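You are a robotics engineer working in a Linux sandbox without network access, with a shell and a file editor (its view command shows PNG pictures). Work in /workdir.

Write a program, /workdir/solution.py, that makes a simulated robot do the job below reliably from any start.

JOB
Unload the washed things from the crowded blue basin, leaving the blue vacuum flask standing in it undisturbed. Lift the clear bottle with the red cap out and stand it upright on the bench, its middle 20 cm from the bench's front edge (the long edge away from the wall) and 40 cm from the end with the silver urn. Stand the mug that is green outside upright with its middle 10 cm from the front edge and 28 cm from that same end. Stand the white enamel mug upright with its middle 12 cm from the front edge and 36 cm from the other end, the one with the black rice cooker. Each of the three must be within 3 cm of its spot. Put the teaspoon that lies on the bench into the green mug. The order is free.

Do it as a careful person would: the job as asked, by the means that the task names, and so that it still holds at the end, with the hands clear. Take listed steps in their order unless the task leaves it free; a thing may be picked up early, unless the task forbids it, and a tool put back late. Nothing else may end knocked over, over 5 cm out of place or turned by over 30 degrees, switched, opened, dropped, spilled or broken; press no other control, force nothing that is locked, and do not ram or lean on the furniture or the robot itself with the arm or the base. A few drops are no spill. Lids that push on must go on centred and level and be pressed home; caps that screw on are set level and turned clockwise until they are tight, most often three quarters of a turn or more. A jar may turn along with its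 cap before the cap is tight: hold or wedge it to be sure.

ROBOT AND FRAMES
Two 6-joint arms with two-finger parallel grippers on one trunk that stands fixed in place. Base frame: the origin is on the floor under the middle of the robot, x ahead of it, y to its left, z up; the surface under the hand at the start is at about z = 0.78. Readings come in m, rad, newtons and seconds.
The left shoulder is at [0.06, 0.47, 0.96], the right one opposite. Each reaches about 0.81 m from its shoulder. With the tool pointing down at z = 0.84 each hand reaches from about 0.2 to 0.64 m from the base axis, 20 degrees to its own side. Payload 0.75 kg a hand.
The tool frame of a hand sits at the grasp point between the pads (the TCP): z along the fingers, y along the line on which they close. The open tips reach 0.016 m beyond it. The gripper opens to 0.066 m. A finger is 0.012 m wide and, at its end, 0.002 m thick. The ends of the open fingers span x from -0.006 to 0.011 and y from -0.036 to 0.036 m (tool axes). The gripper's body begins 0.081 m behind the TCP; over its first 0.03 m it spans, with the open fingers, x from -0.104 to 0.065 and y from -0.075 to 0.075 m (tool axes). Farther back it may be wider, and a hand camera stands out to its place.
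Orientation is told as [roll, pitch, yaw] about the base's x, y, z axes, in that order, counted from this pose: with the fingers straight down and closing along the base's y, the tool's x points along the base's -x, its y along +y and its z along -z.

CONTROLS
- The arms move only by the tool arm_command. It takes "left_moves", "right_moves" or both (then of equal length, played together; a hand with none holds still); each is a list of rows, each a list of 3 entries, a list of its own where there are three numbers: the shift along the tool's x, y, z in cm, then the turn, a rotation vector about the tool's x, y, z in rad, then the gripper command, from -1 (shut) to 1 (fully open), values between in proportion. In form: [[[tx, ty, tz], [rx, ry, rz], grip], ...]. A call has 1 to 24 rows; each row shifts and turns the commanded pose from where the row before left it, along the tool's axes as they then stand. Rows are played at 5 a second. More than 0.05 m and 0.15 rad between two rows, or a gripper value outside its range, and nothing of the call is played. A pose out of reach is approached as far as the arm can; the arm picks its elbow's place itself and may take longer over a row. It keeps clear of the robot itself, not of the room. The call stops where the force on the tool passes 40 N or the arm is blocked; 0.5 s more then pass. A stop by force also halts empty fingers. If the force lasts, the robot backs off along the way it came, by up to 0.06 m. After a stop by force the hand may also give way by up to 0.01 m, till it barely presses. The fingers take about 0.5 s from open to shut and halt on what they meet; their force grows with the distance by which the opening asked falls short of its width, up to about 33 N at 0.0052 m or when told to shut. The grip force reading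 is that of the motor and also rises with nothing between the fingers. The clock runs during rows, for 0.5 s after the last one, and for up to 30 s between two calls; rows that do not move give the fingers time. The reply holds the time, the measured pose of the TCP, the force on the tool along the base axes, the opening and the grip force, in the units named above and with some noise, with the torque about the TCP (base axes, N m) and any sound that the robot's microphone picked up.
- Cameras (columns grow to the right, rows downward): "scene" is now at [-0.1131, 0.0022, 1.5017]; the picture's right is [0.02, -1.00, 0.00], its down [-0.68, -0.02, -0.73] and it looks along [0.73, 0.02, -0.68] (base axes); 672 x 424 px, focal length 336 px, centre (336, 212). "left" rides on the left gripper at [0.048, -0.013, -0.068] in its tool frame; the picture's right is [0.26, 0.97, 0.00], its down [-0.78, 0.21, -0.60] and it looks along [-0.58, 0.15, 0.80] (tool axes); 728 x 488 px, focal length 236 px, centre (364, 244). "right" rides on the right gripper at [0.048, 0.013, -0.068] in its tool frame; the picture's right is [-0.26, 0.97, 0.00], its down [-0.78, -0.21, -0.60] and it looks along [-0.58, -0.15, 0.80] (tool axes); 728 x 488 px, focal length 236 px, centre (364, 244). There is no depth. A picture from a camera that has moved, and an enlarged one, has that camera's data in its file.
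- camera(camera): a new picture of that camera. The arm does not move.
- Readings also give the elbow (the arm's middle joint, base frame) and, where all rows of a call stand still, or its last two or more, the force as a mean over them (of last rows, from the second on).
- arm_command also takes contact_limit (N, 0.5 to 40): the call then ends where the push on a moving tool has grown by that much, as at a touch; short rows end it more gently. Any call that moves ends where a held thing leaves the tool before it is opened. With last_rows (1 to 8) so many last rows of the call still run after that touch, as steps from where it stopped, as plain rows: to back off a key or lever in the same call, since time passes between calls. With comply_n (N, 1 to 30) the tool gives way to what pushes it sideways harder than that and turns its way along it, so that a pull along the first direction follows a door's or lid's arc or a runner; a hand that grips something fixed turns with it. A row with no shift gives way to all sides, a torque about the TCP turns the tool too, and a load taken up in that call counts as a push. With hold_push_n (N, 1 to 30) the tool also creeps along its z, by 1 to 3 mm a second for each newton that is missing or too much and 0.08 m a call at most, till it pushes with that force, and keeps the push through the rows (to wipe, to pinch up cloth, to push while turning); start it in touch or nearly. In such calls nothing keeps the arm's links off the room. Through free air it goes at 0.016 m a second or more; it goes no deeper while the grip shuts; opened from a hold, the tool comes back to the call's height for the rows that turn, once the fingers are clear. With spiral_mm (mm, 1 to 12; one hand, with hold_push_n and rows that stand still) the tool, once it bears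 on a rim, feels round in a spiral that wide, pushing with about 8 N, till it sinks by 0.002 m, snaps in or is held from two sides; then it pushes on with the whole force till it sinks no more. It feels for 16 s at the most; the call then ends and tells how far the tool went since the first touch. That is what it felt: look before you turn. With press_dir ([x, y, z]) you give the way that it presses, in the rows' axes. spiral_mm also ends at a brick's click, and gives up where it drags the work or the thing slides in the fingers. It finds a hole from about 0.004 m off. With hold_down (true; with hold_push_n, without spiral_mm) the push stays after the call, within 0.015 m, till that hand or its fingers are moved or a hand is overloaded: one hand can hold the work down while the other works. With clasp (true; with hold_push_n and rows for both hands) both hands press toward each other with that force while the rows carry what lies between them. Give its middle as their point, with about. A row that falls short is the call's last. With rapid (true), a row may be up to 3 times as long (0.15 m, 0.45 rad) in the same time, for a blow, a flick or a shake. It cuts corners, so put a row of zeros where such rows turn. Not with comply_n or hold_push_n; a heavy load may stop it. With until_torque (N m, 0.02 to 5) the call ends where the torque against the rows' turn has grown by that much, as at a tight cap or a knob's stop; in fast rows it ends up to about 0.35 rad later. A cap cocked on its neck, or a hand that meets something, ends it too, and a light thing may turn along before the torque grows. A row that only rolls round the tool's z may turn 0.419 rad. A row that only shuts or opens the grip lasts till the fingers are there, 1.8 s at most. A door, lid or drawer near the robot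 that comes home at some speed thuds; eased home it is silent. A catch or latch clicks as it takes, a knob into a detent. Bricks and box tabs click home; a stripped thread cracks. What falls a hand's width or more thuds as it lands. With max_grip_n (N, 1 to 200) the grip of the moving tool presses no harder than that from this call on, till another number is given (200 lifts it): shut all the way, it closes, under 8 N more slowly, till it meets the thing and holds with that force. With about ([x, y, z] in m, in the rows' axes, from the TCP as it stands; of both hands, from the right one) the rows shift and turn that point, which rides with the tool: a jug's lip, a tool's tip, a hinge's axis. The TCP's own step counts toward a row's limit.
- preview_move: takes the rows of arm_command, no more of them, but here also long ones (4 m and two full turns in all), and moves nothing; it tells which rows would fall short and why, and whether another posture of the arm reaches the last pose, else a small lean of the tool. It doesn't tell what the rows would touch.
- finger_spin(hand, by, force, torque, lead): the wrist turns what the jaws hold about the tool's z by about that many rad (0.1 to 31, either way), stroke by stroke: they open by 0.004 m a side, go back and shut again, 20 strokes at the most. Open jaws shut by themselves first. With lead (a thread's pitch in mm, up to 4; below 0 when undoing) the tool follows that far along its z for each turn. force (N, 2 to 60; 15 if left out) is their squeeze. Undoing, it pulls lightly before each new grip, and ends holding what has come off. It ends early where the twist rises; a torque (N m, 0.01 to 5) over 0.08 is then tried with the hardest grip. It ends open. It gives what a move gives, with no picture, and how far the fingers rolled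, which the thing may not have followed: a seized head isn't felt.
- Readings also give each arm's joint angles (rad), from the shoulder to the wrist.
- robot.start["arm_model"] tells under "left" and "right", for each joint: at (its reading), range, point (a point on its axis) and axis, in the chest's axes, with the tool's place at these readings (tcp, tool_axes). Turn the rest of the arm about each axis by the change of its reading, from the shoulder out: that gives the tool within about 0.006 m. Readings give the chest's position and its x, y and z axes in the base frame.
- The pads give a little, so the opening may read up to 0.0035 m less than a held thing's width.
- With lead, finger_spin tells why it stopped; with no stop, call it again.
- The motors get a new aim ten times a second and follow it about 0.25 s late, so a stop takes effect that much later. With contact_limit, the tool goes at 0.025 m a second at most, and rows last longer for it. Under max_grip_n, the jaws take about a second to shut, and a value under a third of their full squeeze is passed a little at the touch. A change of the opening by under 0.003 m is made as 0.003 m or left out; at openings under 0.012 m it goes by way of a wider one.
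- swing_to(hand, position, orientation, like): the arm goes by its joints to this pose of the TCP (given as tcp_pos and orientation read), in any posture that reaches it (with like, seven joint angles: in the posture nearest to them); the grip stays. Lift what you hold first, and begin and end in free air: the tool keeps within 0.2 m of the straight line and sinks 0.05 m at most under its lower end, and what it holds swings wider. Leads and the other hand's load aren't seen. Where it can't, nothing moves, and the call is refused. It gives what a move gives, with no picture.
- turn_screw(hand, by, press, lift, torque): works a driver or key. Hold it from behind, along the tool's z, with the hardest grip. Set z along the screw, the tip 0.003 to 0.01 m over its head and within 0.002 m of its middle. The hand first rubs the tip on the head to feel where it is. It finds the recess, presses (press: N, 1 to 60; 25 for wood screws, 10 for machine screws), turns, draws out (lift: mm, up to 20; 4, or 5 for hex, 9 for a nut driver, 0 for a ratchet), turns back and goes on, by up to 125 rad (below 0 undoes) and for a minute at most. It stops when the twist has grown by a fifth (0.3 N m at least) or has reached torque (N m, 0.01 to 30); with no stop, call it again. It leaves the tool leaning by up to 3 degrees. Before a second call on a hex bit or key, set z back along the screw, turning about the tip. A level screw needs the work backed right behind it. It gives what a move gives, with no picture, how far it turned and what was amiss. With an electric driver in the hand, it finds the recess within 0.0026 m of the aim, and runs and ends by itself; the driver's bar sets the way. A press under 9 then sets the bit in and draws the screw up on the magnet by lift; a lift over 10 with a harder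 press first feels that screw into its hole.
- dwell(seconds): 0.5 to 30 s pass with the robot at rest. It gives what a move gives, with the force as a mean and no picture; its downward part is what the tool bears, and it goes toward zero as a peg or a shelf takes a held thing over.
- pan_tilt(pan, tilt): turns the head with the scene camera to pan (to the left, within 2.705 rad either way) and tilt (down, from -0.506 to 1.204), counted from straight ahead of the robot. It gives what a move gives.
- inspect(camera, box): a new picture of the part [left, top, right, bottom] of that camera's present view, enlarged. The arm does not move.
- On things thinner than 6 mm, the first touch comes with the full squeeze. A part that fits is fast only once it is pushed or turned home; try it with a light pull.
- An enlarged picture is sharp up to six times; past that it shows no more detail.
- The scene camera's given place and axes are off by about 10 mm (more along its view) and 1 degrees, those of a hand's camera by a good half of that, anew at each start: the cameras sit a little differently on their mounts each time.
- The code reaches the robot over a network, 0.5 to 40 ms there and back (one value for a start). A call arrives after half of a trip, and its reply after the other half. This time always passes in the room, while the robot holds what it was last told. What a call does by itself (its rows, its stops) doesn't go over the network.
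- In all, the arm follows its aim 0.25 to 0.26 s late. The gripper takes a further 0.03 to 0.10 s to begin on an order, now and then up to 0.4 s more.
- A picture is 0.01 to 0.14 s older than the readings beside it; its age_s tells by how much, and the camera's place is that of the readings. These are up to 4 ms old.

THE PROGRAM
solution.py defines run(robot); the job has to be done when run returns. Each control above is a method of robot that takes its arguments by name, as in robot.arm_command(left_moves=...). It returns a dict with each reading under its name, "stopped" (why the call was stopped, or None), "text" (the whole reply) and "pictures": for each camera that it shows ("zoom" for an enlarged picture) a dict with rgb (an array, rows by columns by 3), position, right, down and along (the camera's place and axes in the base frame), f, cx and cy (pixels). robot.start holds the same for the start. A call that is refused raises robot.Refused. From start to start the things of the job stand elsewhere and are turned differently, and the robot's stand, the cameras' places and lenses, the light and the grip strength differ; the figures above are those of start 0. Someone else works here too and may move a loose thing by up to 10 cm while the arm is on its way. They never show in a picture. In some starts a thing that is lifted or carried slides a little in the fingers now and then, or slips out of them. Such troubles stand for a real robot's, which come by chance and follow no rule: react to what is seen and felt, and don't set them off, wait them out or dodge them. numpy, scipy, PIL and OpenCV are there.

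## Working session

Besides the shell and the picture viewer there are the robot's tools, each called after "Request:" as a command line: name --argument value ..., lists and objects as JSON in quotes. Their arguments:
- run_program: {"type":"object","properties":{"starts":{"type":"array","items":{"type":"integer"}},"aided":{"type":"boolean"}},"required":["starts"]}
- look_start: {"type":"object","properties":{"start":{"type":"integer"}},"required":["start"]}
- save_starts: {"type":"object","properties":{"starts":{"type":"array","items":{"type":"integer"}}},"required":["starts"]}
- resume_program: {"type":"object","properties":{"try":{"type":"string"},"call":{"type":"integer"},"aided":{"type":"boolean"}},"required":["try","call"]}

Start 0 reads:
t: 0.0
left_tcp_pos: [0.3536, 0.2239, 1.066]
left_orientation: [0.007, 0.009, -0.002]
left_wrist_force: [0.7, -0.9, 0.1]
left_ft_torque: [-0.01, -0.01, 0.02]
left_opening: 0.066
left_finger_force: 0.1
left_joint angles: [0.698, 0.087, 0.0, 1.443, 0.0, 1.623, 0.696]
left_elbow: [0.126, 0.4149, 1.254]
right_tcp_pos: [0.2797, -0.0755, 1.0651]
right_orientation: [-0.01, 0.005, 0.0]
right_wrist_force: [-0.2, -0.8, -0.6]
right_ft_torque: [0.02, -0.01, -0.03]
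right_opening: 0.066
right_finger_force: 0.0
right_joint angles: [1.063, 0.344, 0.0, 1.086, 0.0, 1.724, 1.063]
right_elbow: [0.136, -0.333, 1.2221]
chest position: [0.0001, -0.0001, 0.9599]
chest axes: [[1.0, -0.0004, 0.0], [0.0004, 1.0, 0.0], [0.0, 0.0, 1.0]]
head pan, tilt: [0.023, 0.75]
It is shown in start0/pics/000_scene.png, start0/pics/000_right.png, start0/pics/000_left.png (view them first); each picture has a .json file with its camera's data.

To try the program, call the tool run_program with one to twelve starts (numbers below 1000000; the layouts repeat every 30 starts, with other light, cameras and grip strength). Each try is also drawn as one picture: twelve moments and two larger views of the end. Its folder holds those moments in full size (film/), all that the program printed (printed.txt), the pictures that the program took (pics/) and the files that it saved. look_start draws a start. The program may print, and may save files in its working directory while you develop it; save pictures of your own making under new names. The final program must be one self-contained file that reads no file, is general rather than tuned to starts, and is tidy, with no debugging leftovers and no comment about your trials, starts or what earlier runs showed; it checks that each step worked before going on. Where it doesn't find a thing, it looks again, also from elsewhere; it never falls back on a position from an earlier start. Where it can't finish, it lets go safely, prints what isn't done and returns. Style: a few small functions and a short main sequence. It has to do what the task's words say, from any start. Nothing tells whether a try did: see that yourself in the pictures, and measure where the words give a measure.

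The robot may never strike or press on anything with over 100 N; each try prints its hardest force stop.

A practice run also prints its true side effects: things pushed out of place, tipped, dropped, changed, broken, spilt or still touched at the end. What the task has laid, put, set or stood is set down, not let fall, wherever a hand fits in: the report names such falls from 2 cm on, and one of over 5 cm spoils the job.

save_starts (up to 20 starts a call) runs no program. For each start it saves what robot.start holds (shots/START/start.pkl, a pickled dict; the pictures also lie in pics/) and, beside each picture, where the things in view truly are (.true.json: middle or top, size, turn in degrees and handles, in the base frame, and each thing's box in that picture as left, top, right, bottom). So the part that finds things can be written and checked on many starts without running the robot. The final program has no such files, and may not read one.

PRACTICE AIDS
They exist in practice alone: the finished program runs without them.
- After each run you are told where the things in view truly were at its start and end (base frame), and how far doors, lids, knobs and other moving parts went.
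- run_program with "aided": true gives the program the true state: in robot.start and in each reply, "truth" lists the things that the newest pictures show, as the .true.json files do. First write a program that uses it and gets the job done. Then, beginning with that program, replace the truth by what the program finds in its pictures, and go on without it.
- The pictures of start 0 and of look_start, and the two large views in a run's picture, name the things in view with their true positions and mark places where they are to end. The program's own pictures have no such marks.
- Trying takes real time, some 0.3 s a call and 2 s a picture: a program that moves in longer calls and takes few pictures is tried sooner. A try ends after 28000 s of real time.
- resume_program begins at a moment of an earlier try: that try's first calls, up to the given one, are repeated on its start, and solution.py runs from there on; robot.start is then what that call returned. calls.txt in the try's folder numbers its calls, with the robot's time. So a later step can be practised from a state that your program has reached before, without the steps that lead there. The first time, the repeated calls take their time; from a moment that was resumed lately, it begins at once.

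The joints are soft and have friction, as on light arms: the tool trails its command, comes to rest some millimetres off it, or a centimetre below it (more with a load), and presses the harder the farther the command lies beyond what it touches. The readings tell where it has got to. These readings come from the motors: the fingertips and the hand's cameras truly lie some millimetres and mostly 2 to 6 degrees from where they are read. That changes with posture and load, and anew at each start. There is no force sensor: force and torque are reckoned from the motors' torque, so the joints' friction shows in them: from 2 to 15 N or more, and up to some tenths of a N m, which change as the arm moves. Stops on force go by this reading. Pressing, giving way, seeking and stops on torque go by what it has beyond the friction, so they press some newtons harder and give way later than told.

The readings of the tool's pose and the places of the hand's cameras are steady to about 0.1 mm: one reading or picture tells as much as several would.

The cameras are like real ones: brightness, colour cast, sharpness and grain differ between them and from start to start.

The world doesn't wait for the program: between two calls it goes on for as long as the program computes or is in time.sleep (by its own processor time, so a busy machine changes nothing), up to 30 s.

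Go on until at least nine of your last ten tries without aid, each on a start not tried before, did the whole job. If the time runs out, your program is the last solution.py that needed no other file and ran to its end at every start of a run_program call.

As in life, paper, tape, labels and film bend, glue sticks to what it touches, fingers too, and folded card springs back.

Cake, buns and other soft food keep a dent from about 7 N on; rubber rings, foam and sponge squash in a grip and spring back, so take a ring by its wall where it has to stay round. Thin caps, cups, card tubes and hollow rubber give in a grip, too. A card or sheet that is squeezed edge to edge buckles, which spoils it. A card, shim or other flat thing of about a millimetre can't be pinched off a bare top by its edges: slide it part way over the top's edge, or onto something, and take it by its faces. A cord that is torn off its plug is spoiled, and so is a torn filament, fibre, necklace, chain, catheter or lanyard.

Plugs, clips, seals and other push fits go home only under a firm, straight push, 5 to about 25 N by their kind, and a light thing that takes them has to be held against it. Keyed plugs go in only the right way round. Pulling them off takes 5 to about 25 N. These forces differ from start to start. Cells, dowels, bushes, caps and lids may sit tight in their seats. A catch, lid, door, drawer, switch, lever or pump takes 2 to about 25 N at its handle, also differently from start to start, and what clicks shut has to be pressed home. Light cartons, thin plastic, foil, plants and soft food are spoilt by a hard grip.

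```bash
cd /workdir && ls -laR . | head -50 && cat start0/pics/*.json; nproc; free -g; python3 -c "import cv2, scipy, numpy; print(cv2.__version__, scipy.__version__, numpy.__version__)"; pip list 2>/dev/null
```

```text
.:
total 16
drwxr-xr-x  4 agent agent 4096 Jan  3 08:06 .
drwxr-xr-x 22 root  root  4096 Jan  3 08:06 ..
drwxr-xr-x  2 agent agent 4096 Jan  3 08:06 pics
drwxr-xr-x  3 agent agent 4096 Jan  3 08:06 start0

./pics:
total 8
drwxr-xr-x 2 agent agent 4096 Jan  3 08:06 .
drwxr-xr-x 4 agent agent 4096 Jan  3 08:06 ..

./start0:
total 12
drwxr-xr-x 3 agent agent 4096 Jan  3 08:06 .
drwxr-xr-x 4 agent agent 4096 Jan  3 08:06 ..
drwxr-xr-x 2 agent agent 4096 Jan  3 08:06 pics

./start0/pics:
total 1348
drwxr-xr-x 2 agent agent   4096 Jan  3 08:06 .
drwxr-xr-x 3 agent agent   4096 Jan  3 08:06 ..
-rw-r--r-- 1 agent agent    197 Jan  1  1970 000_left.json
-rw-r--r-- 1 agent agent 491793 Jan  1  1970 000_left.png
-rw-r--r-- 1 agent agent    200 Jan  1  1970 000_right.json
-rw-r--r-- 1 agent agent 437726 Jan  1  1970 000_right.png
-rw-r--r-- 1 agent agent    199 Jan  1  1970 000_scene.json
-rw-r--r-- 1 agent agent 422982 Jan  1  1970 000_scene.png
{"position": [0.307, 0.2106, 1.1354], "right": [-0.2554, 0.9668, 0.0094], "down": [0.7811, 0.2005, 0.5914], "along": [0.5699, 0.1583, -0.8064], "f": 236.1, "cx": 364.0, "cy": 244.0, "age_s": 0.025}{"position": [0.2323, -0.0628, 1.1331], "right": [0.2559, 0.9667, -0.0119], "down": [0.7787, -0.1988, 0.595], "along": [0.5727, -0.1615, -0.8037], "f": 236.1, "cx": 364.0, "cy": 244.0, "age_s": 0.029}{"position": [-0.1131, 0.0022, 1.5017], "right": [0.0231, -0.9997, 0.0], "down": [-0.6813, -0.0157, -0.7318], "along": [0.7316, 0.0169, -0.6815], "f": 336.3, "cx": 336.0, "cy": 212.0, "age_s": 0.055}2
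               total        used        free      shared  buff/cache   available
Mem:               3           0           3           0           0           3
Swap:              0           0           0
4.12.0 1.16.1 2.3.5
```

View /workdir/start0/pics/000_scene.png

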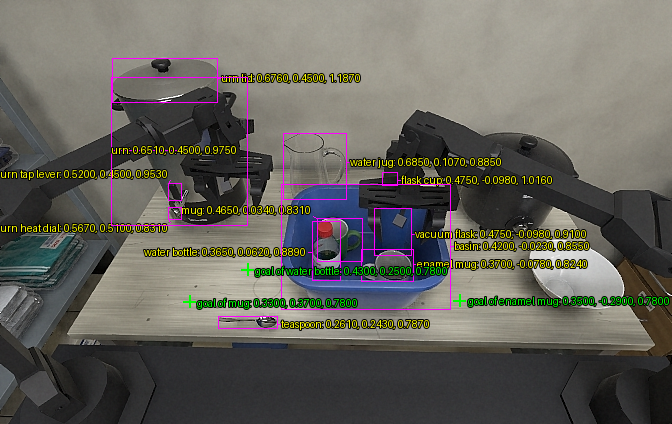

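View /workdir/start0/pics/000_right.png

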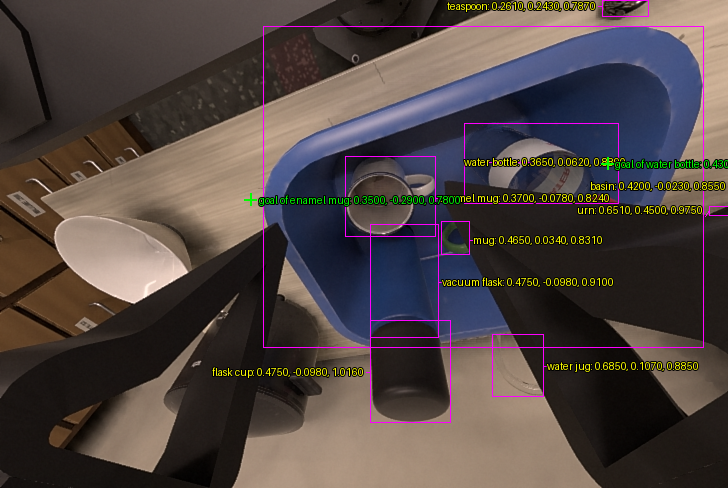

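View /workdir/start0/pics/000_left.png

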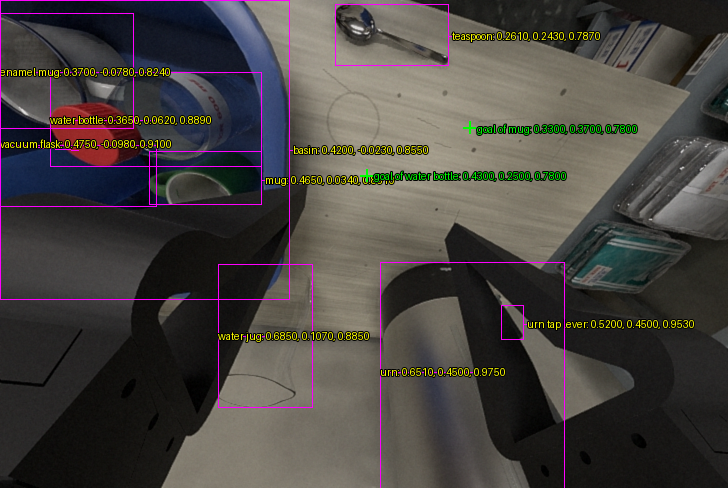

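Request:
save_starts --starts '[0,1,2,3,4,5,6,7,8,9,10,11,12,13,14,15,16,17,18,19]'

```text
shots/0: start.pkl, pics/000_scene.true.json, pics/000_right.true.json, pics/000_left.true.json
shots/1: start.pkl, pics/000_scene.true.json, pics/000_right.true.json, pics/000_left.true.json
shots/2: start.pkl, pics/000_scene.true.json, pics/000_right.true.json, pics/000_left.true.json
shots/3: start.pkl, pics/000_scene.true.json, pics/000_right.true.json, pics/000_left.true.json
shots/4: start.pkl, pics/000_scene.true.json, pics/000_right.true.json, pics/000_left.true.json
shots/5: start.pkl, pics/000_scene.true.json, pics/000_right.true.json, pics/000_left.true.json
shots/6: start.pkl, pics/000_scene.true.json, pics/000_right.true.json, pics/000_left.true.json
shots/7: start.pkl, pics/000_scene.true.json, pics/000_right.true.json, pics/000_left.true.json
shots/8: start.pkl, pics/000_scene.true.json, pics/000_right.true.json, pics/000_left.true.json
shots/9: start.pkl, pics/000_scene.true.json, pics/000_right.true.json, pics/000_left.true.json
shots/10: start.pkl, pics/000_scene.true.json, pics/000_right.true.json, pics/000_left.true.json
shots/11: start.pkl, pics/000_scene.true.json, pics/000_right.true.json, pics/000_left.true.json
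shots/12: start.pkl, pics/000_scene.true.json, pics/000_right.true.json, pics/000_left.true.json
shots/13: start.pkl, pics/000_scene.true.json, pics/000_right.true.json, pics/000_left.true.json
shots/14: start.pkl, pics/000_scene.true.json, pics/000_right.true.json, pics/000_left.true.json
shots/15: start.pkl, pics/000_scene.true.json, pics/000_right.true.json, pics/000_left.true.json
shots/16: start.pkl, pics/000_scene.true.json, pics/000_right.true.json, pics/000_left.true.json
shots/17: start.pkl, pics/000_scene.true.json, pics/000_right.true.json, pics/000_left.true.json
shots/18: start.pkl, pics/000_scene.true.json, pics/000_right.true.json, pics/000_left.true.json
shots/19: start.pkl, pics/000_scene.true.json, pics/000_right.true.json, pics/000_left.true.json
```

```bash
cd /workdir && ls -R shots/0; cat shots/0/pics/000_scene.true.json; echo; python3 -c "
import pickle,numpy as np
d=pickle.load(open('shots/0/start.pkl','rb'))
for k,v in d.items():
    if k=='pictures':
        for c,p in v.items(): print(c,{a:(b.shape if hasattr(b,'shape') and a=='rgb' else b) for a,b in p.items()})
    else: print(k,':',v)
"
```

```text
shots/0:
pics
start.pkl

shots/0/pics:
000_left.json
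000_left.png
000_left.true.json
000_right.json
000_right.png
000_right.true.json
000_scene.json
000_scene.png
000_scene.true.json
{"time_s": 0.0, "things": [{"name": "water bottle", "centre": [0.365, 0.062, 0.889], "size": [0.062, 0.062, 0.21], "yaw": 180.0, "tilt": 0, "foot_top_z": [0.784, 0.994], "box": [312, 221, 340, 280]}, {"name": "mug", "centre": [0.465, 0.034, 0.831], "size": [0.116, 0.078, 0.095], "yaw": -90.0, "tilt": 0, "foot_top_z": [0.784, 0.879], "handles": [[0.465, -0.02, 0.839]], "box": [317, 218, 362, 261]}, {"name": "enamel mug", "centre": [0.37, -0.078, 0.824], "size": [0.118, 0.086, 0.08], "yaw": 90.0, "tilt": 0, "foot_top_z": [0.784, 0.864], "handles": [[0.37, -0.021, 0.835]], "box": [361, 249, 413, 281]}, {"name": "teaspoon", "centre": [0.261, 0.243, 0.787], "size": [0.14, 0.029, 0.014], "yaw": -95.0, "tilt": 0, "foot_top_z": [0.78, 0.794], "handles": [[0.263, 0.262, 0.787]], "box": [218, 316, 277, 328]}, {"name": "vacuum flask", "centre": [0.475, -0.098, 0.91], "size": [0.076, 0.076, 0.253], "yaw": 180.0, "tilt": 0, "foot_top_z": [0.784, 1.037], "box": [374, 208, 411, 255]}, {"name": "flask cup", "centre": [0.475, -0.098, 1.016], "size": [0.074, 0.072, 0.066], "yaw": 180.0, "tilt": 0, "foot_top_z": [0.983, 1.049], "box": [382, 172, 397, 185]}, {"name": "basin", "centre": [0.42, -0.023, 0.855], "size": [0.36, 0.32, 0.15], "yaw": -90.0, "tilt": 0, "foot_top_z": [0.78, 0.93], "box": [281, 184, 450, 309]}, {"name": "urn tap lever", "centre": [0.52, 0.45, 0.953], "handles": [[0.52, 0.45, 0.966]], "moves": "turns", "axis": [0.0, -1.0, 0.0], "pivot": [0.52, 0.45, 0.928], "now": 0.0, "shut_open": [0.0, 60.0], "box": [168, 183, 181, 200]}, {"name": "water jug", "centre": [0.685, 0.107, 0.885], "size": [0.175, 0.119, 0.21], "yaw": -90.0, "tilt": 0, "foot_top_z":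 [0.78, 0.99], "handles": [[0.685, 0.026, 0.914]], "box": [283, 133, 346, 199]}, {"name": "urn lid", "centre": [0.676, 0.45, 1.187], "size": [0.236, 0.236, 0.057], "yaw": -90.0, "tilt": 0, "foot_top_z": [1.158, 1.215], "handles": [[0.676, 0.45, 1.208]], "box": [112, 58, 217, 102]}, {"name": "urn heat dial", "centre": [0.567, 0.51, 0.831], "handles": [[0.569, 0.509, 0.831]], "moves": "turns", "axis": [-0.88, 0.48, 0.0], "pivot": [0.576, 0.505, 0.831], "now": 180.0, "shut_open": [180.0, 0.0], "box": [168, 207, 181, 219]}, {"name": "urn", "centre": [0.651, 0.45, 0.975], "size": [0.311, 0.279, 0.391], "yaw": -90.0, "tilt": 0, "foot_top_z": [0.78, 1.171], "handles": [[0.676, 0.306, 1.116], [0.676, 0.594, 1.116]], "box": [111, 77, 247, 225]}]}
stopped : None
text : t: 0.0
left_tcp_pos: [0.3536, 0.2239, 1.066]
left_orientation: [0.007, 0.009, -0.002]
left_wrist_force: [0.7, -0.9, 0.1]
left_ft_torque: [-0.01, -0.01, 0.02]
left_opening: 0.066
left_finger_force: 0.1
left_joint angles: [0.698, 0.087, 0.0, 1.443, 0.0, 1.623, 0.696]
left_elbow: [0.126, 0.4149, 1.254]
right_tcp_pos: [0.2797, -0.0755, 1.0651]
right_orientation: [-0.01, 0.005, 0.0]
right_wrist_force: [-0.2, -0.8, -0.6]
right_ft_torque: [0.02, -0.01, -0.03]
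right_opening: 0.066
right_finger_force: 0.0
right_joint angles: [1.063, 0.344, 0.0, 1.086, 0.0, 1.724, 1.063]
right_elbow: [0.136, -0.333, 1.2221]
chest position: [0.0001, -0.0001, 0.9599]
chest axes: [[1.0, -0.0004, 0.0], [0.0004, 1.0, 0.0], [0.0, 0.0, 1.0]]
head pan, tilt: [0.023, 0.75]
t : 0.0
left_tcp_pos : [0.3536, 0.2239, 1.066]
left_orientation : [0.007, 0.009, -0.002]
left_wrist_force : [0.7, -0.9, 0.1]
left_ft_torque : [-0.01, -0.01, 0.02]
left_opening : 0.066
left_finger_force : 0.1
left_joint angles : [0.698, 0.087, 0.0, 1.443, 0.0, 1.623, 0.696]
left_elbow : [0.126, 0.4149, 1.254]
right_tcp_pos : [0.2797, -0.0755, 1.0651]
right_orientation : [-0.01, 0.005, 0.0]
right_wrist_force : [-0.2, -0.8, -0.6]
right_ft_torque : [0.02, -0.01, -0.03]
right_opening : 0.066
right_finger_force : 0.0
right_joint angles : [1.063, 0.344, 0.0, 1.086, 0.0, 1.724, 1.063]
right_elbow : [0.136, -0.333, 1.2221]
chest position : [0.0001, -0.0001, 0.9599]
chest axes : [[1.0, -0.0004, 0.0], [0.0004, 1.0, 0.0], [0.0, 0.0, 1.0]]
head pan, tilt : [0.023, 0.75]
scene {'position': array([-0.1131,  0.0022,  1.5017]), 'right': array([ 0.0231, -0.9997,  0.    ]), 'down': array([-0.6813, -0.0157, -0.7318]), 'along': array([ 0.7316,  0.0169, -0.6815]), 'f': 336.3, 'cx': 336.0, 'cy': 212.0, 'age_s': 0.055, 'rgb': (424, 672, 3)}
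right {'position': array([ 0.2323, -0.0628,  1.1331]), 'right': array([ 0.2559,  0.9667, -0.0119]), 'down': array([ 0.7787, -0.1988,  0.595 ]), 'along': array([ 0.5727, -0.1615, -0.8037]), 'f': 236.1, 'cx': 364.0, 'cy': 244.0, 'age_s': 0.029, 'rgb': (488, 728, 3)}
left {'position': array([0.307 , 0.2106, 1.1354]), 'right': array([-0.2554,  0.9668,  0.0094]), 'down': array([0.7811, 0.2005, 0.5914]), 'along': array([ 0.5699,  0.1583, -0.8064]), 'f': 236.1, 'cx': 364.0, 'cy': 244.0, 'age_s': 0.025, 'rgb': (488, 728, 3)}
arm_model : {'left': {'at': [0.69726, 0.08709, 0.0, 1.44269, 0.00035, 1.62333, 0.69551], 'range': [[-3.05433, 3.05433], [-1.81514, 1.22173], [0.0, 0.0], [0.03491, 3.10669], [-3.05433, 3.05433], [-1.8326, 2.19911], [-3.05433, 3.05433]], 'point': [[0.06, 0.47, -0.048], [0.06, 0.47, 0.0], [0.06, 0.47, 0.0], [0.1255, 0.4151, 0.2937], [0.2787, 0.2868, 0.3019], [0.3553, 0.2226, 0.3059], [0.3543, 0.2234, 0.2012]], 'axis': [[0.0, 0.0, -1.0], [0.6422, 0.7666, 0.0], [0.0, 0.0, 0.0], [0.6422, 0.7666, 0.0], [-0.7659, 0.6416, -0.0409], [0.6422, 0.7665, -0.0004], [0.0092, -0.0072, 0.9999]], 'slides': [False, False, False, False, False, False, False], 'tcp': [0.3535, 0.2241, 0.1062], 'tool_axes': [[-1.0, 0.001, 0.0084], [0.0011, 1.0, 0.0072], [-0.0084, 0.0072, -0.9999]]}, 'right': {'at': [1.06291, 0.34331, 0.0, 1.08594, -0.00035, 1.72456, 1.06238], 'range': [[-3.05433, 3.05433], [-1.81514, 1.22173], [0.0, 0.0], [0.03491, 3.10669], [-3.05433, 3.05433], [-1.8326, 2.19911], [-3.05433, 3.05433]], 'point': [[0.06, -0.47, -0.0481], [0.06, -0.47, 0.0], [0.06, -0.47, 0.0], [0.1364, -0.3328, 0.2625], [0.2326, -0.1598, 0.2907], [0.2808, -0.0733, 0.3048], [0.2802, -0.0744, 0.2001]], 'axis': [[0.0, 0.0, 1.0], [-0.8738, 0.4863, 0.0], [0.0, 0.0, 0.0], [-0.8738, 0.4863, 0.0], [0.4814, 0.865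, 0.1412], [-0.8738, 0.4863, -0.0004], [-0.0055, -0.0107, -0.9999]], 'slides': [False, False, False, False, False, False, False], 'tcp': [0.2798, -0.0754, 0.1051], 'tool_axes': [[-1.0, 0.0002, 0.0048], [0.0002, 0.9999, -0.0107], [-0.0048, -0.0107, -0.9999]]}}
```

Request:
save_starts --starts '[20,21,22,23,24,25,26,27,28,29,30,31,32,33,34,35,36,37,38,39]'

```text
shots/20: start.pkl, pics/000_scene.true.json, pics/000_right.true.json, pics/000_left.true.json
shots/21: start.pkl, pics/000_scene.true.json, pics/000_right.true.json, pics/000_left.true.json
shots/22: start.pkl, pics/000_scene.true.json, pics/000_right.true.json, pics/000_left.true.json
shots/23: start.pkl, pics/000_scene.true.json, pics/000_right.true.json, pics/000_left.true.json
shots/24: start.pkl, pics/000_scene.true.json, pics/000_right.true.json, pics/000_left.true.json
shots/25: start.pkl, pics/000_scene.true.json, pics/000_right.true.json, pics/000_left.true.json
shots/26: start.pkl, pics/000_scene.true.json, pics/000_right.true.json, pics/000_left.true.json
shots/27: start.pkl, pics/000_scene.true.json, pics/000_right.true.json, pics/000_left.true.json
shots/28: start.pkl, pics/000_scene.true.json, pics/000_right.true.json, pics/000_left.true.json
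shots/29: start.pkl, pics/000_scene.true.json, pics/000_right.true.json, pics/000_left.true.json
shots/30: start.pkl, pics/000_scene.true.json, pics/000_right.true.json, pics/000_left.true.json
shots/31: start.pkl, pics/000_scene.true.json, pics/000_right.true.json, pics/000_left.true.json
shots/32: start.pkl, pics/000_scene.true.json, pics/000_right.true.json, pics/000_left.true.json
shots/33: start.pkl, pics/000_scene.true.json, pics/000_right.true.json, pics/000_left.true.json
shots/34: start.pkl, pics/000_scene.true.json, pics/000_right.true.json, pics/000_left.true.json
shots/35: start.pkl, pics/000_scene.true.json, pics/000_right.true.json, pics/000_left.true.json
shots/36: start.pkl, pics/000_scene.true.json, pics/000_right.true.json, pics/000_left.true.json
shots/37: start.pkl, pics/000_scene.true.json, pics/000_right.true.json, pics/000_left.true.json
shots/38: start.pkl, pics/000_scene.true.json, pics/000_right.true.json, pics/000_left.true.json
shots/39: start.pkl, pics/000_scene.true.json, pics/000_right.true.json, pics/000_left.true.json
```

```bash
cd /workdir && mkdir -p dev && cat > dev/summ.py <<'E'
import pickle,json,numpy as np,glob,sys
for s in range(40):
    d=pickle.load(open(f'shots/{s}/start.pkl','rb'))
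    th={}
    for c in ['scene','left','right']:
        for t in json.load(open(f'shots/{s}/pics/000_{c}.true.json'))['things']: th[t['name']]=t
    print(s,'L',d['left_tcp_pos'],d['left_orientation'],'R',d['right_tcp_pos'],d['right_orientation'],d['head pan, tilt'],d['pictures']['scene']['position'],d['pictures']['scene']['f'],d['pictures']['left']['f'],d['pictures']['right']['f'], d['chest position'])
    for n in ['basin','water bottle','mug','enamel mug','vacuum flask','teaspoon','water jug','urn']:
        t=th.get(n)
        if t: print('    ',n,t['centre'],t['size'],t['yaw'],t['tilt'],t['foot_top_z'],t.get('handles'))
    print('    others',[n for n in th if n not in ['basin','water bottle','mug','enamel mug','vacuum flask','teaspoon','water jug','urn','flask cup','urn lid','urn tap lever','urn heat dial']])
E
python3 dev/summ.py | head -210
```

```text
0 L [0.3536, 0.2239, 1.066] [0.007, 0.009, -0.002] R [0.2797, -0.0755, 1.0651] [-0.01, 0.005, 0.0] [0.023, 0.75] [-0.1131  0.0022  1.5017] 336.3 236.1 236.1 [0.0001, -0.0001, 0.9599]
     basin [0.42, -0.023, 0.855] [0.36, 0.32, 0.15] -90.0 0 [0.78, 0.93] None
     water bottle [0.365, 0.062, 0.889] [0.062, 0.062, 0.21] 180.0 0 [0.784, 0.994] None
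     mug [0.465, 0.034, 0.831] [0.116, 0.078, 0.095] -90.0 0 [0.784, 0.879] [[0.465, -0.02, 0.839]]
     enamel mug [0.37, -0.078, 0.824] [0.118, 0.086, 0.08] 90.0 0 [0.784, 0.864] [[0.37, -0.021, 0.835]]
     vacuum flask [0.475, -0.098, 0.91] [0.076, 0.076, 0.253] 180.0 0 [0.784, 1.037] None
     teaspoon [0.261, 0.243, 0.787] [0.14, 0.029, 0.014] -95.0 0 [0.78, 0.794] [[0.263, 0.262, 0.787]]
     water jug [0.685, 0.107, 0.885] [0.175, 0.119, 0.21] -90.0 0 [0.78, 0.99] [[0.685, 0.026, 0.914]]
     urn [0.651, 0.45, 0.975] [0.311, 0.279, 0.391] -90.0 0 [0.78, 1.171] [[0.676, 0.306, 1.116], [0.676, 0.594, 1.116]]
    others []
1 L [0.3587, 0.2156, 1.0658] [0.01, 0.01, 0.0] R [0.2668, -0.1135, 1.0648] [-0.012, 0.009, 0.0] [0.328, 1.0] [-0.1334  0.0251  1.48  ] 258.0 236.1 236.1 [-0.0, 0.0001, 0.96]
     basin [0.394, -0.05, 0.855] [0.36, 0.32, 0.15] -90.0 0 [0.78, 0.93] None
     water bottle [0.339, 0.035, 0.889] [0.062, 0.062, 0.21] 180.0 0 [0.784, 0.994] None
     mug [0.439, 0.007, 0.831] [0.116, 0.078, 0.095] -90.0 0 [0.784, 0.879] [[0.439, -0.047, 0.839]]
     enamel mug [0.344, -0.105, 0.824] [0.118, 0.086, 0.08] 90.0 0 [0.784, 0.864] [[0.344, -0.048, 0.835]]
     vacuum flask [0.449, -0.125, 0.91] [0.076, 0.076, 0.253] 180.0 0 [0.784, 1.037] None
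     teaspoon [0.291, 0.172, 0.787] [0.14, 0.029, 0.014] -11.0 0 [0.78, 0.794] [[0.272, 0.175, 0.787]]
     water jug [0.659, 0.08, 0.885] [0.175, 0.119, 0.21] -90.0 0 [0.78, 0.99] [[0.659, -0.001, 0.914]]
     urn [0.651, 0.4, 0.975] [0.311, 0.279, 0.391] -90.0 0 [0.78, 1.171] [[0.676, 0.256, 1.116], [0.676, 0.544, 1.116]]
    others ['tea bench']
2 L [0.274, 0.0958, 1.0656] [0.012, 0.007, 0.0] R [0.2726, -0.0987, 1.0657] [-0.011, 0.006, 0.002] [-0.002, 0.78] [-1.1470e-01 -1.0000e-04  1.4988e+00] 304.8 236.1 236.1 [0.0, -0.0002, 0.96]
     basin [0.493, -0.1, 0.855] [0.36, 0.32, 0.15] -90.0 0 [0.78, 0.93] None
     water bottle [0.438, -0.015, 0.889] [0.062, 0.062, 0.21] 180.0 0 [0.784, 0.994] None
     mug [0.538, -0.043, 0.831] [0.116, 0.078, 0.095] -90.0 0 [0.784, 0.879] [[0.538, -0.097, 0.839]]
     enamel mug [0.443, -0.155, 0.824] [0.118, 0.086, 0.08] 90.0 0 [0.784, 0.864] [[0.443, -0.098, 0.835]]
     vacuum flask [0.548, -0.175, 0.91] [0.076, 0.076, 0.253] 180.0 0 [0.784, 1.037] None
     teaspoon [0.383, 0.14, 0.787] [0.14, 0.029, 0.014] 180.0 0 [0.78, 0.794] [[0.402, 0.14, 0.787]]
    others ['tea bench']
3 L [0.3175, 0.1584, 1.0667] [0.007, 0.007, 0.0] R [0.2725, -0.0997, 1.0656] [-0.011, 0.005, -0.002] [0.052, 0.874] [-0.1206  0.0045  1.4904] 297.0 236.1 236.1 [-0.0001, -0.0001, 0.9601]
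     basin [0.52, -0.089, 0.855] [0.36, 0.32, 0.15] -90.0 0 [0.78, 0.93] None
     water bottle [0.465, -0.004, 0.889] [0.062, 0.062, 0.21] 180.0 0 [0.784, 0.994] None
     mug [0.565, -0.032, 0.831] [0.116, 0.078, 0.095] -90.0 0 [0.784, 0.879] [[0.565, -0.086, 0.839]]
     enamel mug [0.47, -0.144, 0.824] [0.118, 0.086, 0.08] 90.0 0 [0.784, 0.864] [[0.47, -0.087, 0.835]]
     vacuum flask [0.575, -0.164, 0.91] [0.076, 0.076, 0.253] -180.0 0 [0.784, 1.037] None
     teaspoon [0.388, 0.135, 0.787] [0.14, 0.029, 0.014] -167.0 0 [0.78, 0.794] [[0.407, 0.139, 0.787]]
    others ['tea bench']
4 L [0.308, 0.1755, 1.0668] [0.007, 0.007, -0.002] R [0.2815, -0.0705, 1.0645] [-0.014, 0.007, 0.0] [-0.014, 0.85] [-1.1880e-01 -1.1000e-03  1.4926e+00] 290.4 236.1 236.1 [0.0001, 0.0, 0.9602]
     basin [0.441, 0.0, 0.855] [0.36, 0.32, 0.15] -90.0 0 [0.78, 0.93] None
     water bottle [0.386, 0.085, 0.889] [0.062, 0.062, 0.21] 180.0 0 [0.784, 0.994] None
     mug [0.486, 0.057, 0.831] [0.116, 0.078, 0.095] -90.0 0 [0.784, 0.879] [[0.486, 0.003, 0.839]]
     enamel mug [0.391, -0.055, 0.824] [0.118, 0.086, 0.08] 90.0 0 [0.784, 0.864] [[0.391, 0.002, 0.835]]
     vacuum flask [0.496, -0.075, 0.91] [0.076, 0.076, 0.253] 180.0 0 [0.784, 1.037] None
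     teaspoon [0.327, 0.219, 0.787] [0.14, 0.029, 0.014] 179.0 0 [0.78, 0.794] [[0.346, 0.219, 0.787]]
     water jug [0.706, 0.13, 0.885] [0.175, 0.119, 0.21] -90.0 0 [0.78, 0.99] [[0.706, 0.049, 0.914]]
    others ['tea bench']
5 L [0.3155, 0.1619, 1.0662] [0.009, 0.009, -0.002] R [0.2841, -0.0578, 1.0642] [-0.012, 0.005, -0.002] [0.065, 0.902] [-0.1224  0.0056  1.488 ] 325.5 236.1 236.1 [-0.0001, 0.0003, 0.96]
     basin [0.47, -0.026, 0.855] [0.36, 0.32, 0.15] -90.0 0 [0.78, 0.93] None
     water bottle [0.415, 0.059, 0.889] [0.062, 0.062, 0.21] 180.0 0 [0.784, 0.994] None
     mug [0.515, 0.031, 0.831] [0.116, 0.078, 0.095] -90.0 0 [0.784, 0.879] [[0.515, -0.023, 0.839]]
     enamel mug [0.42, -0.081, 0.824] [0.118, 0.086, 0.08] 90.0 0 [0.784, 0.864] [[0.42, -0.024, 0.835]]
     vacuum flask [0.525, -0.101, 0.91] [0.076, 0.076, 0.253] 180.0 0 [0.784, 1.037] None
     teaspoon [0.36, 0.214, 0.787] [0.14, 0.029, 0.014] 180.0 0 [0.78, 0.794] [[0.379, 0.214, 0.787]]
    others ['tea bench']
6 L [0.2692, 0.1086, 1.0653] [0.011, 0.005, 0.0] R [0.2722, -0.0996, 1.0658] [-0.009, 0.003, 0.0] [0.295, 0.737] [-0.1165  0.0275  1.5029] 303.3 236.1 236.1 [-0.0002, -0.0001, 0.9602]
     basin [0.47, -0.075, 0.855] [0.36, 0.32, 0.15] -90.0 0 [0.78, 0.93] None
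     water bottle [0.415, 0.01, 0.889] [0.062, 0.062, 0.21] 180.0 0 [0.784, 0.994] None
     mug [0.515, -0.018, 0.831] [0.116, 0.078, 0.095] -90.0 0 [0.784, 0.879] [[0.515, -0.072, 0.839]]
     enamel mug [0.42, -0.13, 0.824] [0.118, 0.086, 0.08] 90.0 0 [0.784, 0.864] [[0.42, -0.073, 0.835]]
     vacuum flask [0.525, -0.15, 0.91] [0.076, 0.076, 0.253] -180.0 0 [0.784, 1.037] None
     teaspoon [0.336, 0.188, 0.787] [0.14, 0.029, 0.014] -168.0 0 [0.78, 0.794] [[0.355, 0.192, 0.787]]
    others ['tea bench']
7 L [0.271, 0.1044, 1.065] [0.01, 0.007, 0.002] R [0.2733, -0.099, 1.0652] [-0.012, 0.007, 0.0] [0.332, 0.675] [-0.1146  0.0318  1.5088] 254.4 236.1 236.1 [0.0001, -0.0, 0.9599]
     basin [0.47, -0.076, 0.855] [0.36, 0.32, 0.15] -90.0 0 [0.78, 0.93] None
     water bottle [0.415, 0.009, 0.889] [0.062, 0.062, 0.21] 180.0 0 [0.784, 0.994] None
     mug [0.515, -0.019, 0.831] [0.116, 0.078, 0.095] -90.0 0 [0.784, 0.879] [[0.515, -0.073, 0.839]]
     enamel mug [0.42, -0.131, 0.824] [0.118, 0.086, 0.08] 90.0 0 [0.784, 0.864] [[0.42, -0.074, 0.835]]
     vacuum flask [0.525, -0.151, 0.91] [0.076, 0.076, 0.253] 180.0 0 [0.784, 1.037] None
     teaspoon [0.475, 0.134, 0.787] [0.14, 0.029, 0.014] 180.0 0 [0.78, 0.794] [[0.494, 0.134, 0.787]]
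    others ['tea bench']
8 L [0.3089, 0.1754, 1.0973] [0.009, 0.007, 0.0] R [0.2834, -0.061, 1.0647] [-0.012, 0.005, 0.0] [0.279, 0.859] [-0.1228  0.0241  1.4917] 324.0 236.1 236.1 [0.0002, -0.0003, 0.96]
     basin [0.52, -0.021, 0.855] [0.36, 0.32, 0.15] -90.0 0 [0.78, 0.93] None
     water bottle [0.465, 0.064, 0.889] [0.062, 0.062, 0.21] 180.0 0 [0.784, 0.994] None
     mug [0.565, 0.036, 0.831] [0.116, 0.078, 0.095] -90.0 0 [0.784, 0.879] [[0.565, -0.018, 0.839]]
     enamel mug [0.47, -0.076, 0.824] [0.118, 0.086, 0.08] 90.0 0 [0.784, 0.864] [[0.47, -0.019, 0.835]]
     vacuum flask [0.575, -0.096, 0.91] [0.076, 0.076, 0.253] 180.0 0 [0.784, 1.037] None
     teaspoon [0.354, 0.287, 0.787] [0.14, 0.029, 0.014] -99.0 0 [0.78, 0.794] [[0.357, 0.306, 0.787]]
    others ['tea bench']
9 L [0.3009, 0.1875, 1.0925] [0.009, 0.005, 0.0] R [0.2874, -0.037, 1.0644] [-0.012, 0.007, 0.002] [0.017, 0.681] [-0.1096  0.0016  1.5083] 292.8 236.1 236.1 [-0.0, 0.0001, 0.96]
     basin [0.52, 0.022, 0.855] [0.36, 0.32, 0.15] -90.0 0 [0.78, 0.93] None
     water bottle [0.465, 0.107, 0.889] [0.062, 0.062, 0.21] 180.0 0 [0.784, 0.994] None
     mug [0.565, 0.079, 0.831] [0.116, 0.078, 0.095] -90.0 0 [0.784, 0.879] [[0.565, 0.025, 0.839]]
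     enamel mug [0.47, -0.033, 0.824] [0.118, 0.086, 0.08] 90.0 0 [0.784, 0.864] [[0.47, 0.024, 0.835]]
     vacuum flask [0.575, -0.053, 0.91] [0.076, 0.076, 0.253] -180.0 0 [0.784, 1.037] None
     teaspoon [0.41, 0.262, 0.787] [0.14, 0.029, 0.014] -180.0 0 [0.78, 0.794] [[0.429, 0.262, 0.787]]
    others ['tea bench']
10 L [0.3595, 0.2136, 1.0659] [0.009, 0.01, -0.002] R [0.2839, -0.0613, 1.0892] [-0.014, 0.007, 0.002] [0.045, 0.756] [-0.1134  0.0043  1.5011] 276.4 236.1 236.1 [-0.0, 0.0003, 0.9601]
     basin [0.52, -0.038, 0.855] [0.36, 0.32, 0.15] -90.0 0 [0.78, 0.93] None
     water bottle [0.465, 0.047, 0.889] [0.062, 0.062, 0.21] 180.0 0 [0.784, 0.994] None
     mug [0.565, 0.019, 0.831] [0.116, 0.078, 0.095] -90.0 0 [0.784, 0.879] [[0.565, -0.035, 0.839]]
     enamel mug [0.47, -0.093, 0.824] [0.118, 0.086, 0.08] 90.0 0 [0.784, 0.864] [[0.47, -0.036, 0.835]]
     vacuum flask [0.575, -0.113, 0.91] [0.076, 0.076, 0.253] 180.0 0 [0.784, 1.037] None
     teaspoon [0.418, 0.177, 0.787] [0.14, 0.029, 0.014] -177.0 0 [0.78, 0.794] [[0.437, 0.178, 0.787]]
    others ['tea bench']
11 L [0.3201, 0.1527, 1.0658] [0.01, 0.007, 0.0] R [0.2729, -0.0992, 1.0652] [-0.01, 0.005, -0.002] [0.101, 0.733] [-0.1127  0.0095  1.5032] 348.3 236.1 236.1 [0.0001, -0.0001, 0.9601]
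     basin [0.45, -0.1, 0.855] [0.36, 0.32, 0.15] -90.0 0 [0.78, 0.93] None
     water bottle [0.395, -0.015, 0.889] [0.062, 0.062, 0.21] 180.0 0 [0.784, 0.994] None
     mug [0.495, -0.043, 0.831] [0.116, 0.078, 0.095] -90.0 0 [0.784, 0.879] [[0.495, -0.097, 0.839]]
     enamel mug [0.4, -0.155, 0.824] [0.118, 0.086, 0.08] 90.0 0 [0.784, 0.864] [[0.4, -0.098, 0.835]]
     vacuum flask [0.505, -0.175, 0.91] [0.076, 0.076, 0.253] -180.0 0 [0.784, 1.037] None
     teaspoon [0.356, 0.15, 0.787] [0.14, 0.029, 0.014] 31.0 0 [0.78, 0.794] [[0.339, 0.14, 0.787]]
    others ['tea bench']
12 L [0.3533, 0.2239, 1.0662] [0.007, 0.007, -0.002] R [0.2772, -0.085, 1.0652] [-0.012, 0.005, 0.0] [0.148, 0.826] [-0.1183  0.0133  1.4948] 321.3 236.1 236.1 [-0.0001, 0.0001, 0.9601]
     basin [0.449, -0.05, 0.855] [0.36, 0.32, 0.15] -90.0 0 [0.78, 0.93] None
     water bottle [0.394, 0.035, 0.889] [0.062, 0.062, 0.21] 180.0 0 [0.784, 0.994] None
     mug [0.494, 0.007, 0.831] [0.116, 0.078, 0.095] -90.0 0 [0.784, 0.879] [[0.494, -0.047, 0.839]]
     enamel mug [0.399, -0.105, 0.824] [0.118, 0.086, 0.08] 90.0 0 [0.784, 0.864] [[0.399, -0.048, 0.835]]
     vacuum flask [0.504, -0.125, 0.91] [0.076, 0.076, 0.253] 180.0 0 [0.784, 1.037] None
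     teaspoon [0.339, 0.19, 0.787] [0.14, 0.029, 0.014] 180.0 0 [0.78, 0.794] [[0.358, 0.19, 0.787]]
     water jug [0.714, 0.08, 0.885] [0.175, 0.119, 0.21] -90.0 0 [0.78, 0.99] [[0.714, -0.001, 0.914]]
    others ['tea bench']
13 L [0.3163, 0.1613, 1.0919] [0.012, 0.009, 0.0] R [0.3178, -0.1572, 1.0664] [-0.007, 0.008, 0.0] [0.063, 0.937] [-0.1249  0.0051  1.4851] 347.2 236.1 236.1 [0.0, -0.0, 0.96]
     basin [0.47, -0.074, 0.855] [0.36, 0.32, 0.15] -90.0 0 [0.78, 0.93] None
     water bottle [0.415, 0.011, 0.889] [0.062, 0.062, 0.21] 180.0 0 [0.784, 0.994] None
     mug [0.515, -0.017, 0.831] [0.116, 0.078, 0.095] -90.0 0 [0.784, 0.879] [[0.515, -0.071, 0.839]]
     enamel mug [0.42, -0.129, 0.824] [0.118, 0.086, 0.08] 90.0 0 [0.784, 0.864] [[0.42, -0.072, 0.835]]
     vacuum flask [0.525, -0.149, 0.91] [0.076, 0.076, 0.253] -180.0 0 [0.784, 1.037] None
     teaspoon [0.328, 0.157, 0.787] [0.14, 0.029, 0.014] -17.0 1 [0.78, 0.794] [[0.309, 0.163, 0.787]]
    others ['tea bench']
14 L [0.3114, 0.1694, 1.0657] [0.01, 0.007, -0.002] R [0.2805, -0.0737, 1.0906] [-0.009, 0.007, 0.003] [0.281, 0.712] [-0.1148  0.0265  1.5052] 308.7 236.1 236.1 [-0.0001, -0.0001, 0.96]
     basin [0.45, -0.05, 0.855] [0.36, 0.32, 0.15] -90.0 0 [0.78, 0.93] None
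     water bottle [0.395, 0.035, 0.889] [0.062, 0.062, 0.21] 180.0 0 [0.784, 0.994] None
     mug [0.495, 0.007, 0.831] [0.116, 0.078, 0.095] -90.0 0 [0.784, 0.879] [[0.495, -0.047, 0.839]]
     enamel mug [0.4, -0.105, 0.824] [0.118, 0.086, 0.08] 90.0 0 [0.784, 0.864] [[0.4, -0.048, 0.835]]
     vacuum flask [0.505, -0.125, 0.91] [0.076, 0.076, 0.253] -180.0 0 [0.784, 1.037] None
     teaspoon [0.345, 0.207, 0.787] [0.14, 0.029, 0.014] -7.0 0 [0.78, 0.794] [[0.326, 0.209, 0.787]]
    others ['tea bench']
15 L [0.2808, 0.0744, 1.0988] [0.014, 0.007, -0.002] R [0.3583, -0.2158, 1.0656] [-0.009, 0.009, 0.0] [0.021, 0.716] [-0.1113  0.002   1.5049] 337.2 236.1 236.1 [-0.0001, 0.0, 0.96]
     basin [0.47, -0.139, 0.855] [0.36, 0.32, 0.15] -90.0 0 [0.78, 0.93] None
     water bottle [0.415, -0.054, 0.889] [0.062, 0.062, 0.21] 180.0 0 [0.784, 0.994] None
     mug [0.515, -0.082, 0.831] [0.116, 0.078, 0.095] -90.0 0 [0.784, 0.879] [[0.515, -0.136, 0.839]]
     enamel mug [0.42, -0.194, 0.824] [0.118, 0.086, 0.08] 90.0 0 [0.784, 0.864] [[0.42, -0.137, 0.835]]
     vacuum flask [0.525, -0.214, 0.91] [0.076, 0.076, 0.253] 180.0 0 [0.784, 1.037] None
     teaspoon [0.346, 0.116, 0.787] [0.14, 0.029, 0.014] -21.0 0 [0.78, 0.794] [[0.328, 0.123, 0.787]]
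    others ['lid']
16 L [0.2696, 0.1074, 1.0654] [0.012, 0.007, -0.002] R [0.2677, -0.1119, 1.0662] [-0.011, 0.005, 0.0] [0.105, 0.785] [-0.1155  0.0096  1.4984] 332.5 236.1 236.1 [-0.0002, 0.0, 0.96]
     basin [0.52, -0.08, 0.855] [0.36, 0.32, 0.15] -90.0 0 [0.78, 0.93] None
     water bottle [0.465, 0.005, 0.889] [0.062, 0.062, 0.21] 180.0 0 [0.784, 0.994] None
     mug [0.565, -0.023, 0.831] [0.116, 0.078, 0.095] -90.0 0 [0.784, 0.879] [[0.565, -0.077, 0.839]]
     enamel mug [0.47, -0.135, 0.824] [0.118, 0.086, 0.08] 90.0 0 [0.784, 0.864] [[0.47, -0.078, 0.835]]
     vacuum flask [0.575, -0.155, 0.91] [0.076, 0.076, 0.253] 180.0 0 [0.784, 1.037] None
     teaspoon [0.349, 0.211, 0.787] [0.14, 0.029, 0.014] -87.0 0 [0.78, 0.794] [[0.348, 0.23, 0.787]]
    others ['tea bench']
17 L [0.2818, 0.2158, 1.1557] [0.01, 0.005, 0.0] R [0.2825, -0.0648, 1.0644] [-0.012, 0.007, -0.002] [0.017, 0.967] [-1.2680e-01  1.4000e-03  1.4827e+00] 251.0 236.1 236.1 [0.0001, 0.0, 0.96]
     basin [0.52, -0.025, 0.855] [0.36, 0.32, 0.15] -90.0 0 [0.78, 0.93] None
     water bottle [0.465, 0.06, 0.889] [0.062, 0.062, 0.21] 180.0 0 [0.784, 0.994] None
     mug [0.565, 0.032, 0.831] [0.116, 0.078, 0.095] -90.0 0 [0.784, 0.879] [[0.565, -0.022, 0.839]]
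     enamel mug [0.47, -0.08, 0.824] [0.118, 0.086, 0.08] 90.0 0 [0.784, 0.864] [[0.47, -0.023, 0.835]]
     vacuum flask [0.575, -0.1, 0.91] [0.076, 0.076, 0.253] 180.0 0 [0.784, 1.037] None
     teaspoon [0.381, 0.242, 0.787] [0.14, 0.029, 0.014] -43.0 0 [0.78, 0.794] [[0.367, 0.255, 0.787]]
    others ['tea bench']
18 L [0.3056, 0.1803, 1.0664] [0.01, 0.007, 0.0] R [0.2869, -0.0434, 1.0646] [-0.014, 0.005, 0.002] [0.0, 0.911] [-0.1227 -0.      1.4873] 309.6 236.1 236.1 [-0.0001, 0.0, 0.96]
     basin [0.47, -0.031, 0.855] [0.36, 0.32, 0.15] -90.0 0 [0.78, 0.93] None
     water bottle [0.415, 0.054, 0.889] [0.062, 0.062, 0.21] 180.0 0 [0.784, 0.994] None
     mug [0.515, 0.026, 0.831] [0.116, 0.078, 0.095] -90.0 0 [0.784, 0.879] [[0.515, -0.028, 0.839]]
     enamel mug [0.42, -0.086, 0.824] [0.118, 0.086, 0.08] 90.0 0 [0.784, 0.864] [[0.42, -0.029, 0.835]]
     vacuum flask [0.525, -0.106, 0.91] [0.076, 0.076, 0.253] -180.0 0 [0.784, 1.037] None
     teaspoon [0.336, 0.249, 0.787] [0.14, 0.029, 0.014] 156.0 0 [0.78, 0.794] [[0.354, 0.241, 0.787]]
    others ['tea bench']
19 L [0.305, 0.1811, 1.108] [0.008, 0.005, -0.002] R [0.2818, -0.0682, 1.0651] [-0.01, 0.005, 0.0] [-0.005, 0.778] [-1.146e-01 -5.000e-04  1.499e+00] 260.0 236.1 236.1 [0.0001, 0.0, 0.96]
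     basin [0.47, -0.022, 0.855] [0.36, 0.32, 0.15] -90.0 0 [0.78, 0.93] None
     water bottle [0.415, 0.063, 0.889] [0.062, 0.062, 0.21] 180.0 0 [0.784, 0.994] None
     mug [0.515, 0.035, 0.831] [0.116, 0.078, 0.095] -90.0 0 [0.784, 0.879] [[0.515, -0.019, 0.839]]
     enamel mug [0.42, -0.077, 0.824] [0.118, 0.086, 0.08] 90.0 0 [0.784, 0.864] [[0.42, -0.02, 0.835]]
     vacuum flask [0.525, -0.097, 0.91] [0.076, 0.076, 0.253] 180.0 0 [0.784, 1.037] None
     teaspoon [0.363, 0.24, 0.787] [0.14, 0.029, 0.014] -12.0 0 [0.78, 0.794] [[0.344, 0.244, 0.787]]
    others ['tea bench']
20 L [0.3163, 0.1607, 1.0873] [0.009, 0.007, 0.0] R [0.2769, -0.0872, 1.066] [-0.011, 0.005, 0.0] [0.243, 0.944] [-0.1275  0.0196  1.4845] 287.4 236.1 236.1 [-0.0001, 0.0003, 0.96]
     basin [0.47, -0.085, 0.855] [0.36, 0.32, 0.15] -90.0 0 [0.78, 0.93] None
     water bottle [0.415, 0.0, 0.889] [0.062, 0.062, 0.21] 180.0 0 [0.784, 0.994] None
     mug [0.515, -0.028, 0.831] [0.116, 0.078, 0.095] -90.0 0 [0.784, 0.879] [[0.515, -0.082, 0.839]]
     enamel mug [0.42, -0.14, 0.824] [0.118, 0.086, 0.08] 90.0 0 [0.784, 0.864] [[0.42, -0.083, 0.835]]
     vacuum flask [0.525, -0.16, 0.91] [0.076, 0.076, 0.253] 180.0 0 [0.784, 1.037] None
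     teaspoon [0.332, 0.183, 0.787] [0.14, 0.029, 0.014] -131.0 0 [0.78, 0.794] [[0.345, 0.198, 0.787]]
    others ['tea bench']
21 L [0.311, 0.1697, 1.0667] [0.007, 0.007, 0.0] R [0.2782, -0.0835, 1.0849] [-0.01, 0.007, 0.002] [0.145, 0.892] [-0.1225  0.0123  1.4888] 282.5 236.1 236.1 [-0.0001, -0.0, 0.9601]
     basin [0.47, -0.08, 0.855] [0.36, 0.32, 0.15] -90.0 0 [0.78, 0.93] None
     water bottle [0.415, 0.005, 0.889] [0.062, 0.062, 0.21] 180.0 0 [0.784, 0.994] None
     mug [0.515, -0.023, 0.831] [0.116, 0.078, 0.095] -90.0 0 [0.784, 0.879] [[0.515, -0.077, 0.839]]
     enamel mug [0.42, -0.135, 0.824] [0.118, 0.086, 0.08] 90.0 0 [0.784, 0.864] [[0.42, -0.078, 0.835]]
     vacuum flask [0.525, -0.155, 0.91] [0.076, 0.076, 0.253] -180.0 0 [0.784, 1.037] None
     teaspoon [0.354, 0.177, 0.787] [0.14, 0.029, 0.014] 146.0 0 [0.78, 0.794] [[0.37, 0.166, 0.787]]
    others ['tea bench']
22 L [0.3181, 0.2722, 1.088] [0.007, 0.009, -0.002] R [0.2891, -0.0275, 1.0642] [-0.012, 0.007, 0.0] [0.0, 0.682] [-1.097e-01  1.000e-04  1.508e+00] 312.3 236.1 236.1 [0.0001, 0.0001, 0.9599]
     basin [0.47, 0.025, 0.855] [0.36, 0.32, 0.15] -90.0 0 [0.78, 0.93] None
     water bottle [0.415, 0.11, 0.889] [0.062, 0.062, 0.21] 180.0 0 [0.784, 0.994] None
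     mug [0.515, 0.082, 0.831] [0.116, 0.078, 0.095] -90.0 0 [0.784, 0.879] [[0.515, 0.028, 0.839]]
     enamel mug [0.42, -0.03, 0.824] [0.118, 0.086, 0.08] 90.0 0 [0.784, 0.864] [[0.42, 0.027, 0.835]]
     vacuum flask [0.525, -0.05, 0.91] [0.076, 0.076, 0.253] 180.0 0 [0.784, 1.037] None
     teaspoon [0.36, 0.265, 0.787] [0.14, 0.029, 0.014] 180.0 0 [0.78, 0.794] [[0.38, 0.265, 0.787]]
    others ['tea bench']
23 L [0.3528, 0.2242, 1.0665] [0.007, 0.011, 0.0] R [0.274, -0.0951, 1.0649] [-0.01, 0.005, 0.0] [0.002, 0.745] [-1.1280e-01  2.0000e-04  1.5021e+00] 333.5 236.1 236.1 [0.0, -0.0, 0.9601]
     basin [0.52, -0.026, 0.855] [0.36, 0.32, 0.15] -90.0 0 [0.78, 0.93] None
     water bottle [0.465, 0.059, 0.889] [0.062, 0.062, 0.21] 180.0 0 [0.784, 0.994] None
     mug [0.565, 0.031, 0.831] [0.116, 0.078, 0.095] -90.0 0 [0.784, 0.879] [[0.565, -0.023, 0.839]]
     enamel mug [0.47, -0.081, 0.824] [0.118, 0.086, 0.08] 90.0 0 [0.784, 0.864] [[0.47, -0.024, 0.835]]
     vacuum flask [0.575, -0.101, 0.91] [0.076, 0.076, 0.253] -180.0 0 [0.784, 1.037] None
     teaspoon [0.412, 0.246, 0.787] [0.14, 0.029, 0.014] 172.0 0 [0.78, 0.794] [[0.431, 0.243, 0.787]]
    others ['tea bench']
24 L [0.2707, 0.1052, 1.0651] [0.011, 0.004, 0.0] R [0.2746, -0.0943, 1.086] [-0.014, 0.007, -0.002] [0.297, 0.742] [-0.1167  0.0276  1.5024] 311.8 236.1 236.1 [-0.0001, 0.0001, 0.9601]
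     basin [0.47, -0.091, 0.855] [0.36, 0.32, 0.15] -90.0 0 [0.78, 0.93] None
     water bottle [0.415, -0.006, 0.889] [0.062, 0.062, 0.21] 180.0 0 [0.784, 0.994] None
     mug [0.515, -0.034, 0.831] [0.116, 0.078, 0.095] -90.0 0 [0.784, 0.879] [[0.515, -0.088, 0.839]]
     enamel mug [0.42, -0.146, 0.824] [0.118, 0.086, 0.08] 90.0 0 [0.784, 0.864] [[0.42, -0.089, 0.835]]
     vacuum flask [0.525, -0.166, 0.91] [0.076, 0.076, 0.253] 180.0 0 [0.784, 1.037] None
     teaspoon [0.297, 0.21, 0.787] [0.14, 0.029, 0.014] -77.0 0 [0.78, 0.794] [[0.293, 0.229, 0.787]]
    others []
25 L [0.3983, 0.2889, 1.0666] [0.005, 0.011, -0.002] R [0.2879, -0.0323, 1.0646] [-0.014, 0.005, 0.0] [0.012, 0.714] [-1.112e-01  1.100e-03  1.505e+00] 302.8 236.1 236.1 [0.0001, -0.0001, 0.9602]
     basin [0.441, 0.0, 0.855] [0.36, 0.32, 0.15] -90.0 0 [0.78, 0.93] None
     water bottle [0.386, 0.085, 0.889] [0.062, 0.062, 0.21] 180.0 0 [0.784, 0.994] None
     mug [0.486, 0.057, 0.831] [0.116, 0.078, 0.095] -90.0 0 [0.784, 0.879] [[0.486, 0.003, 0.839]]
```

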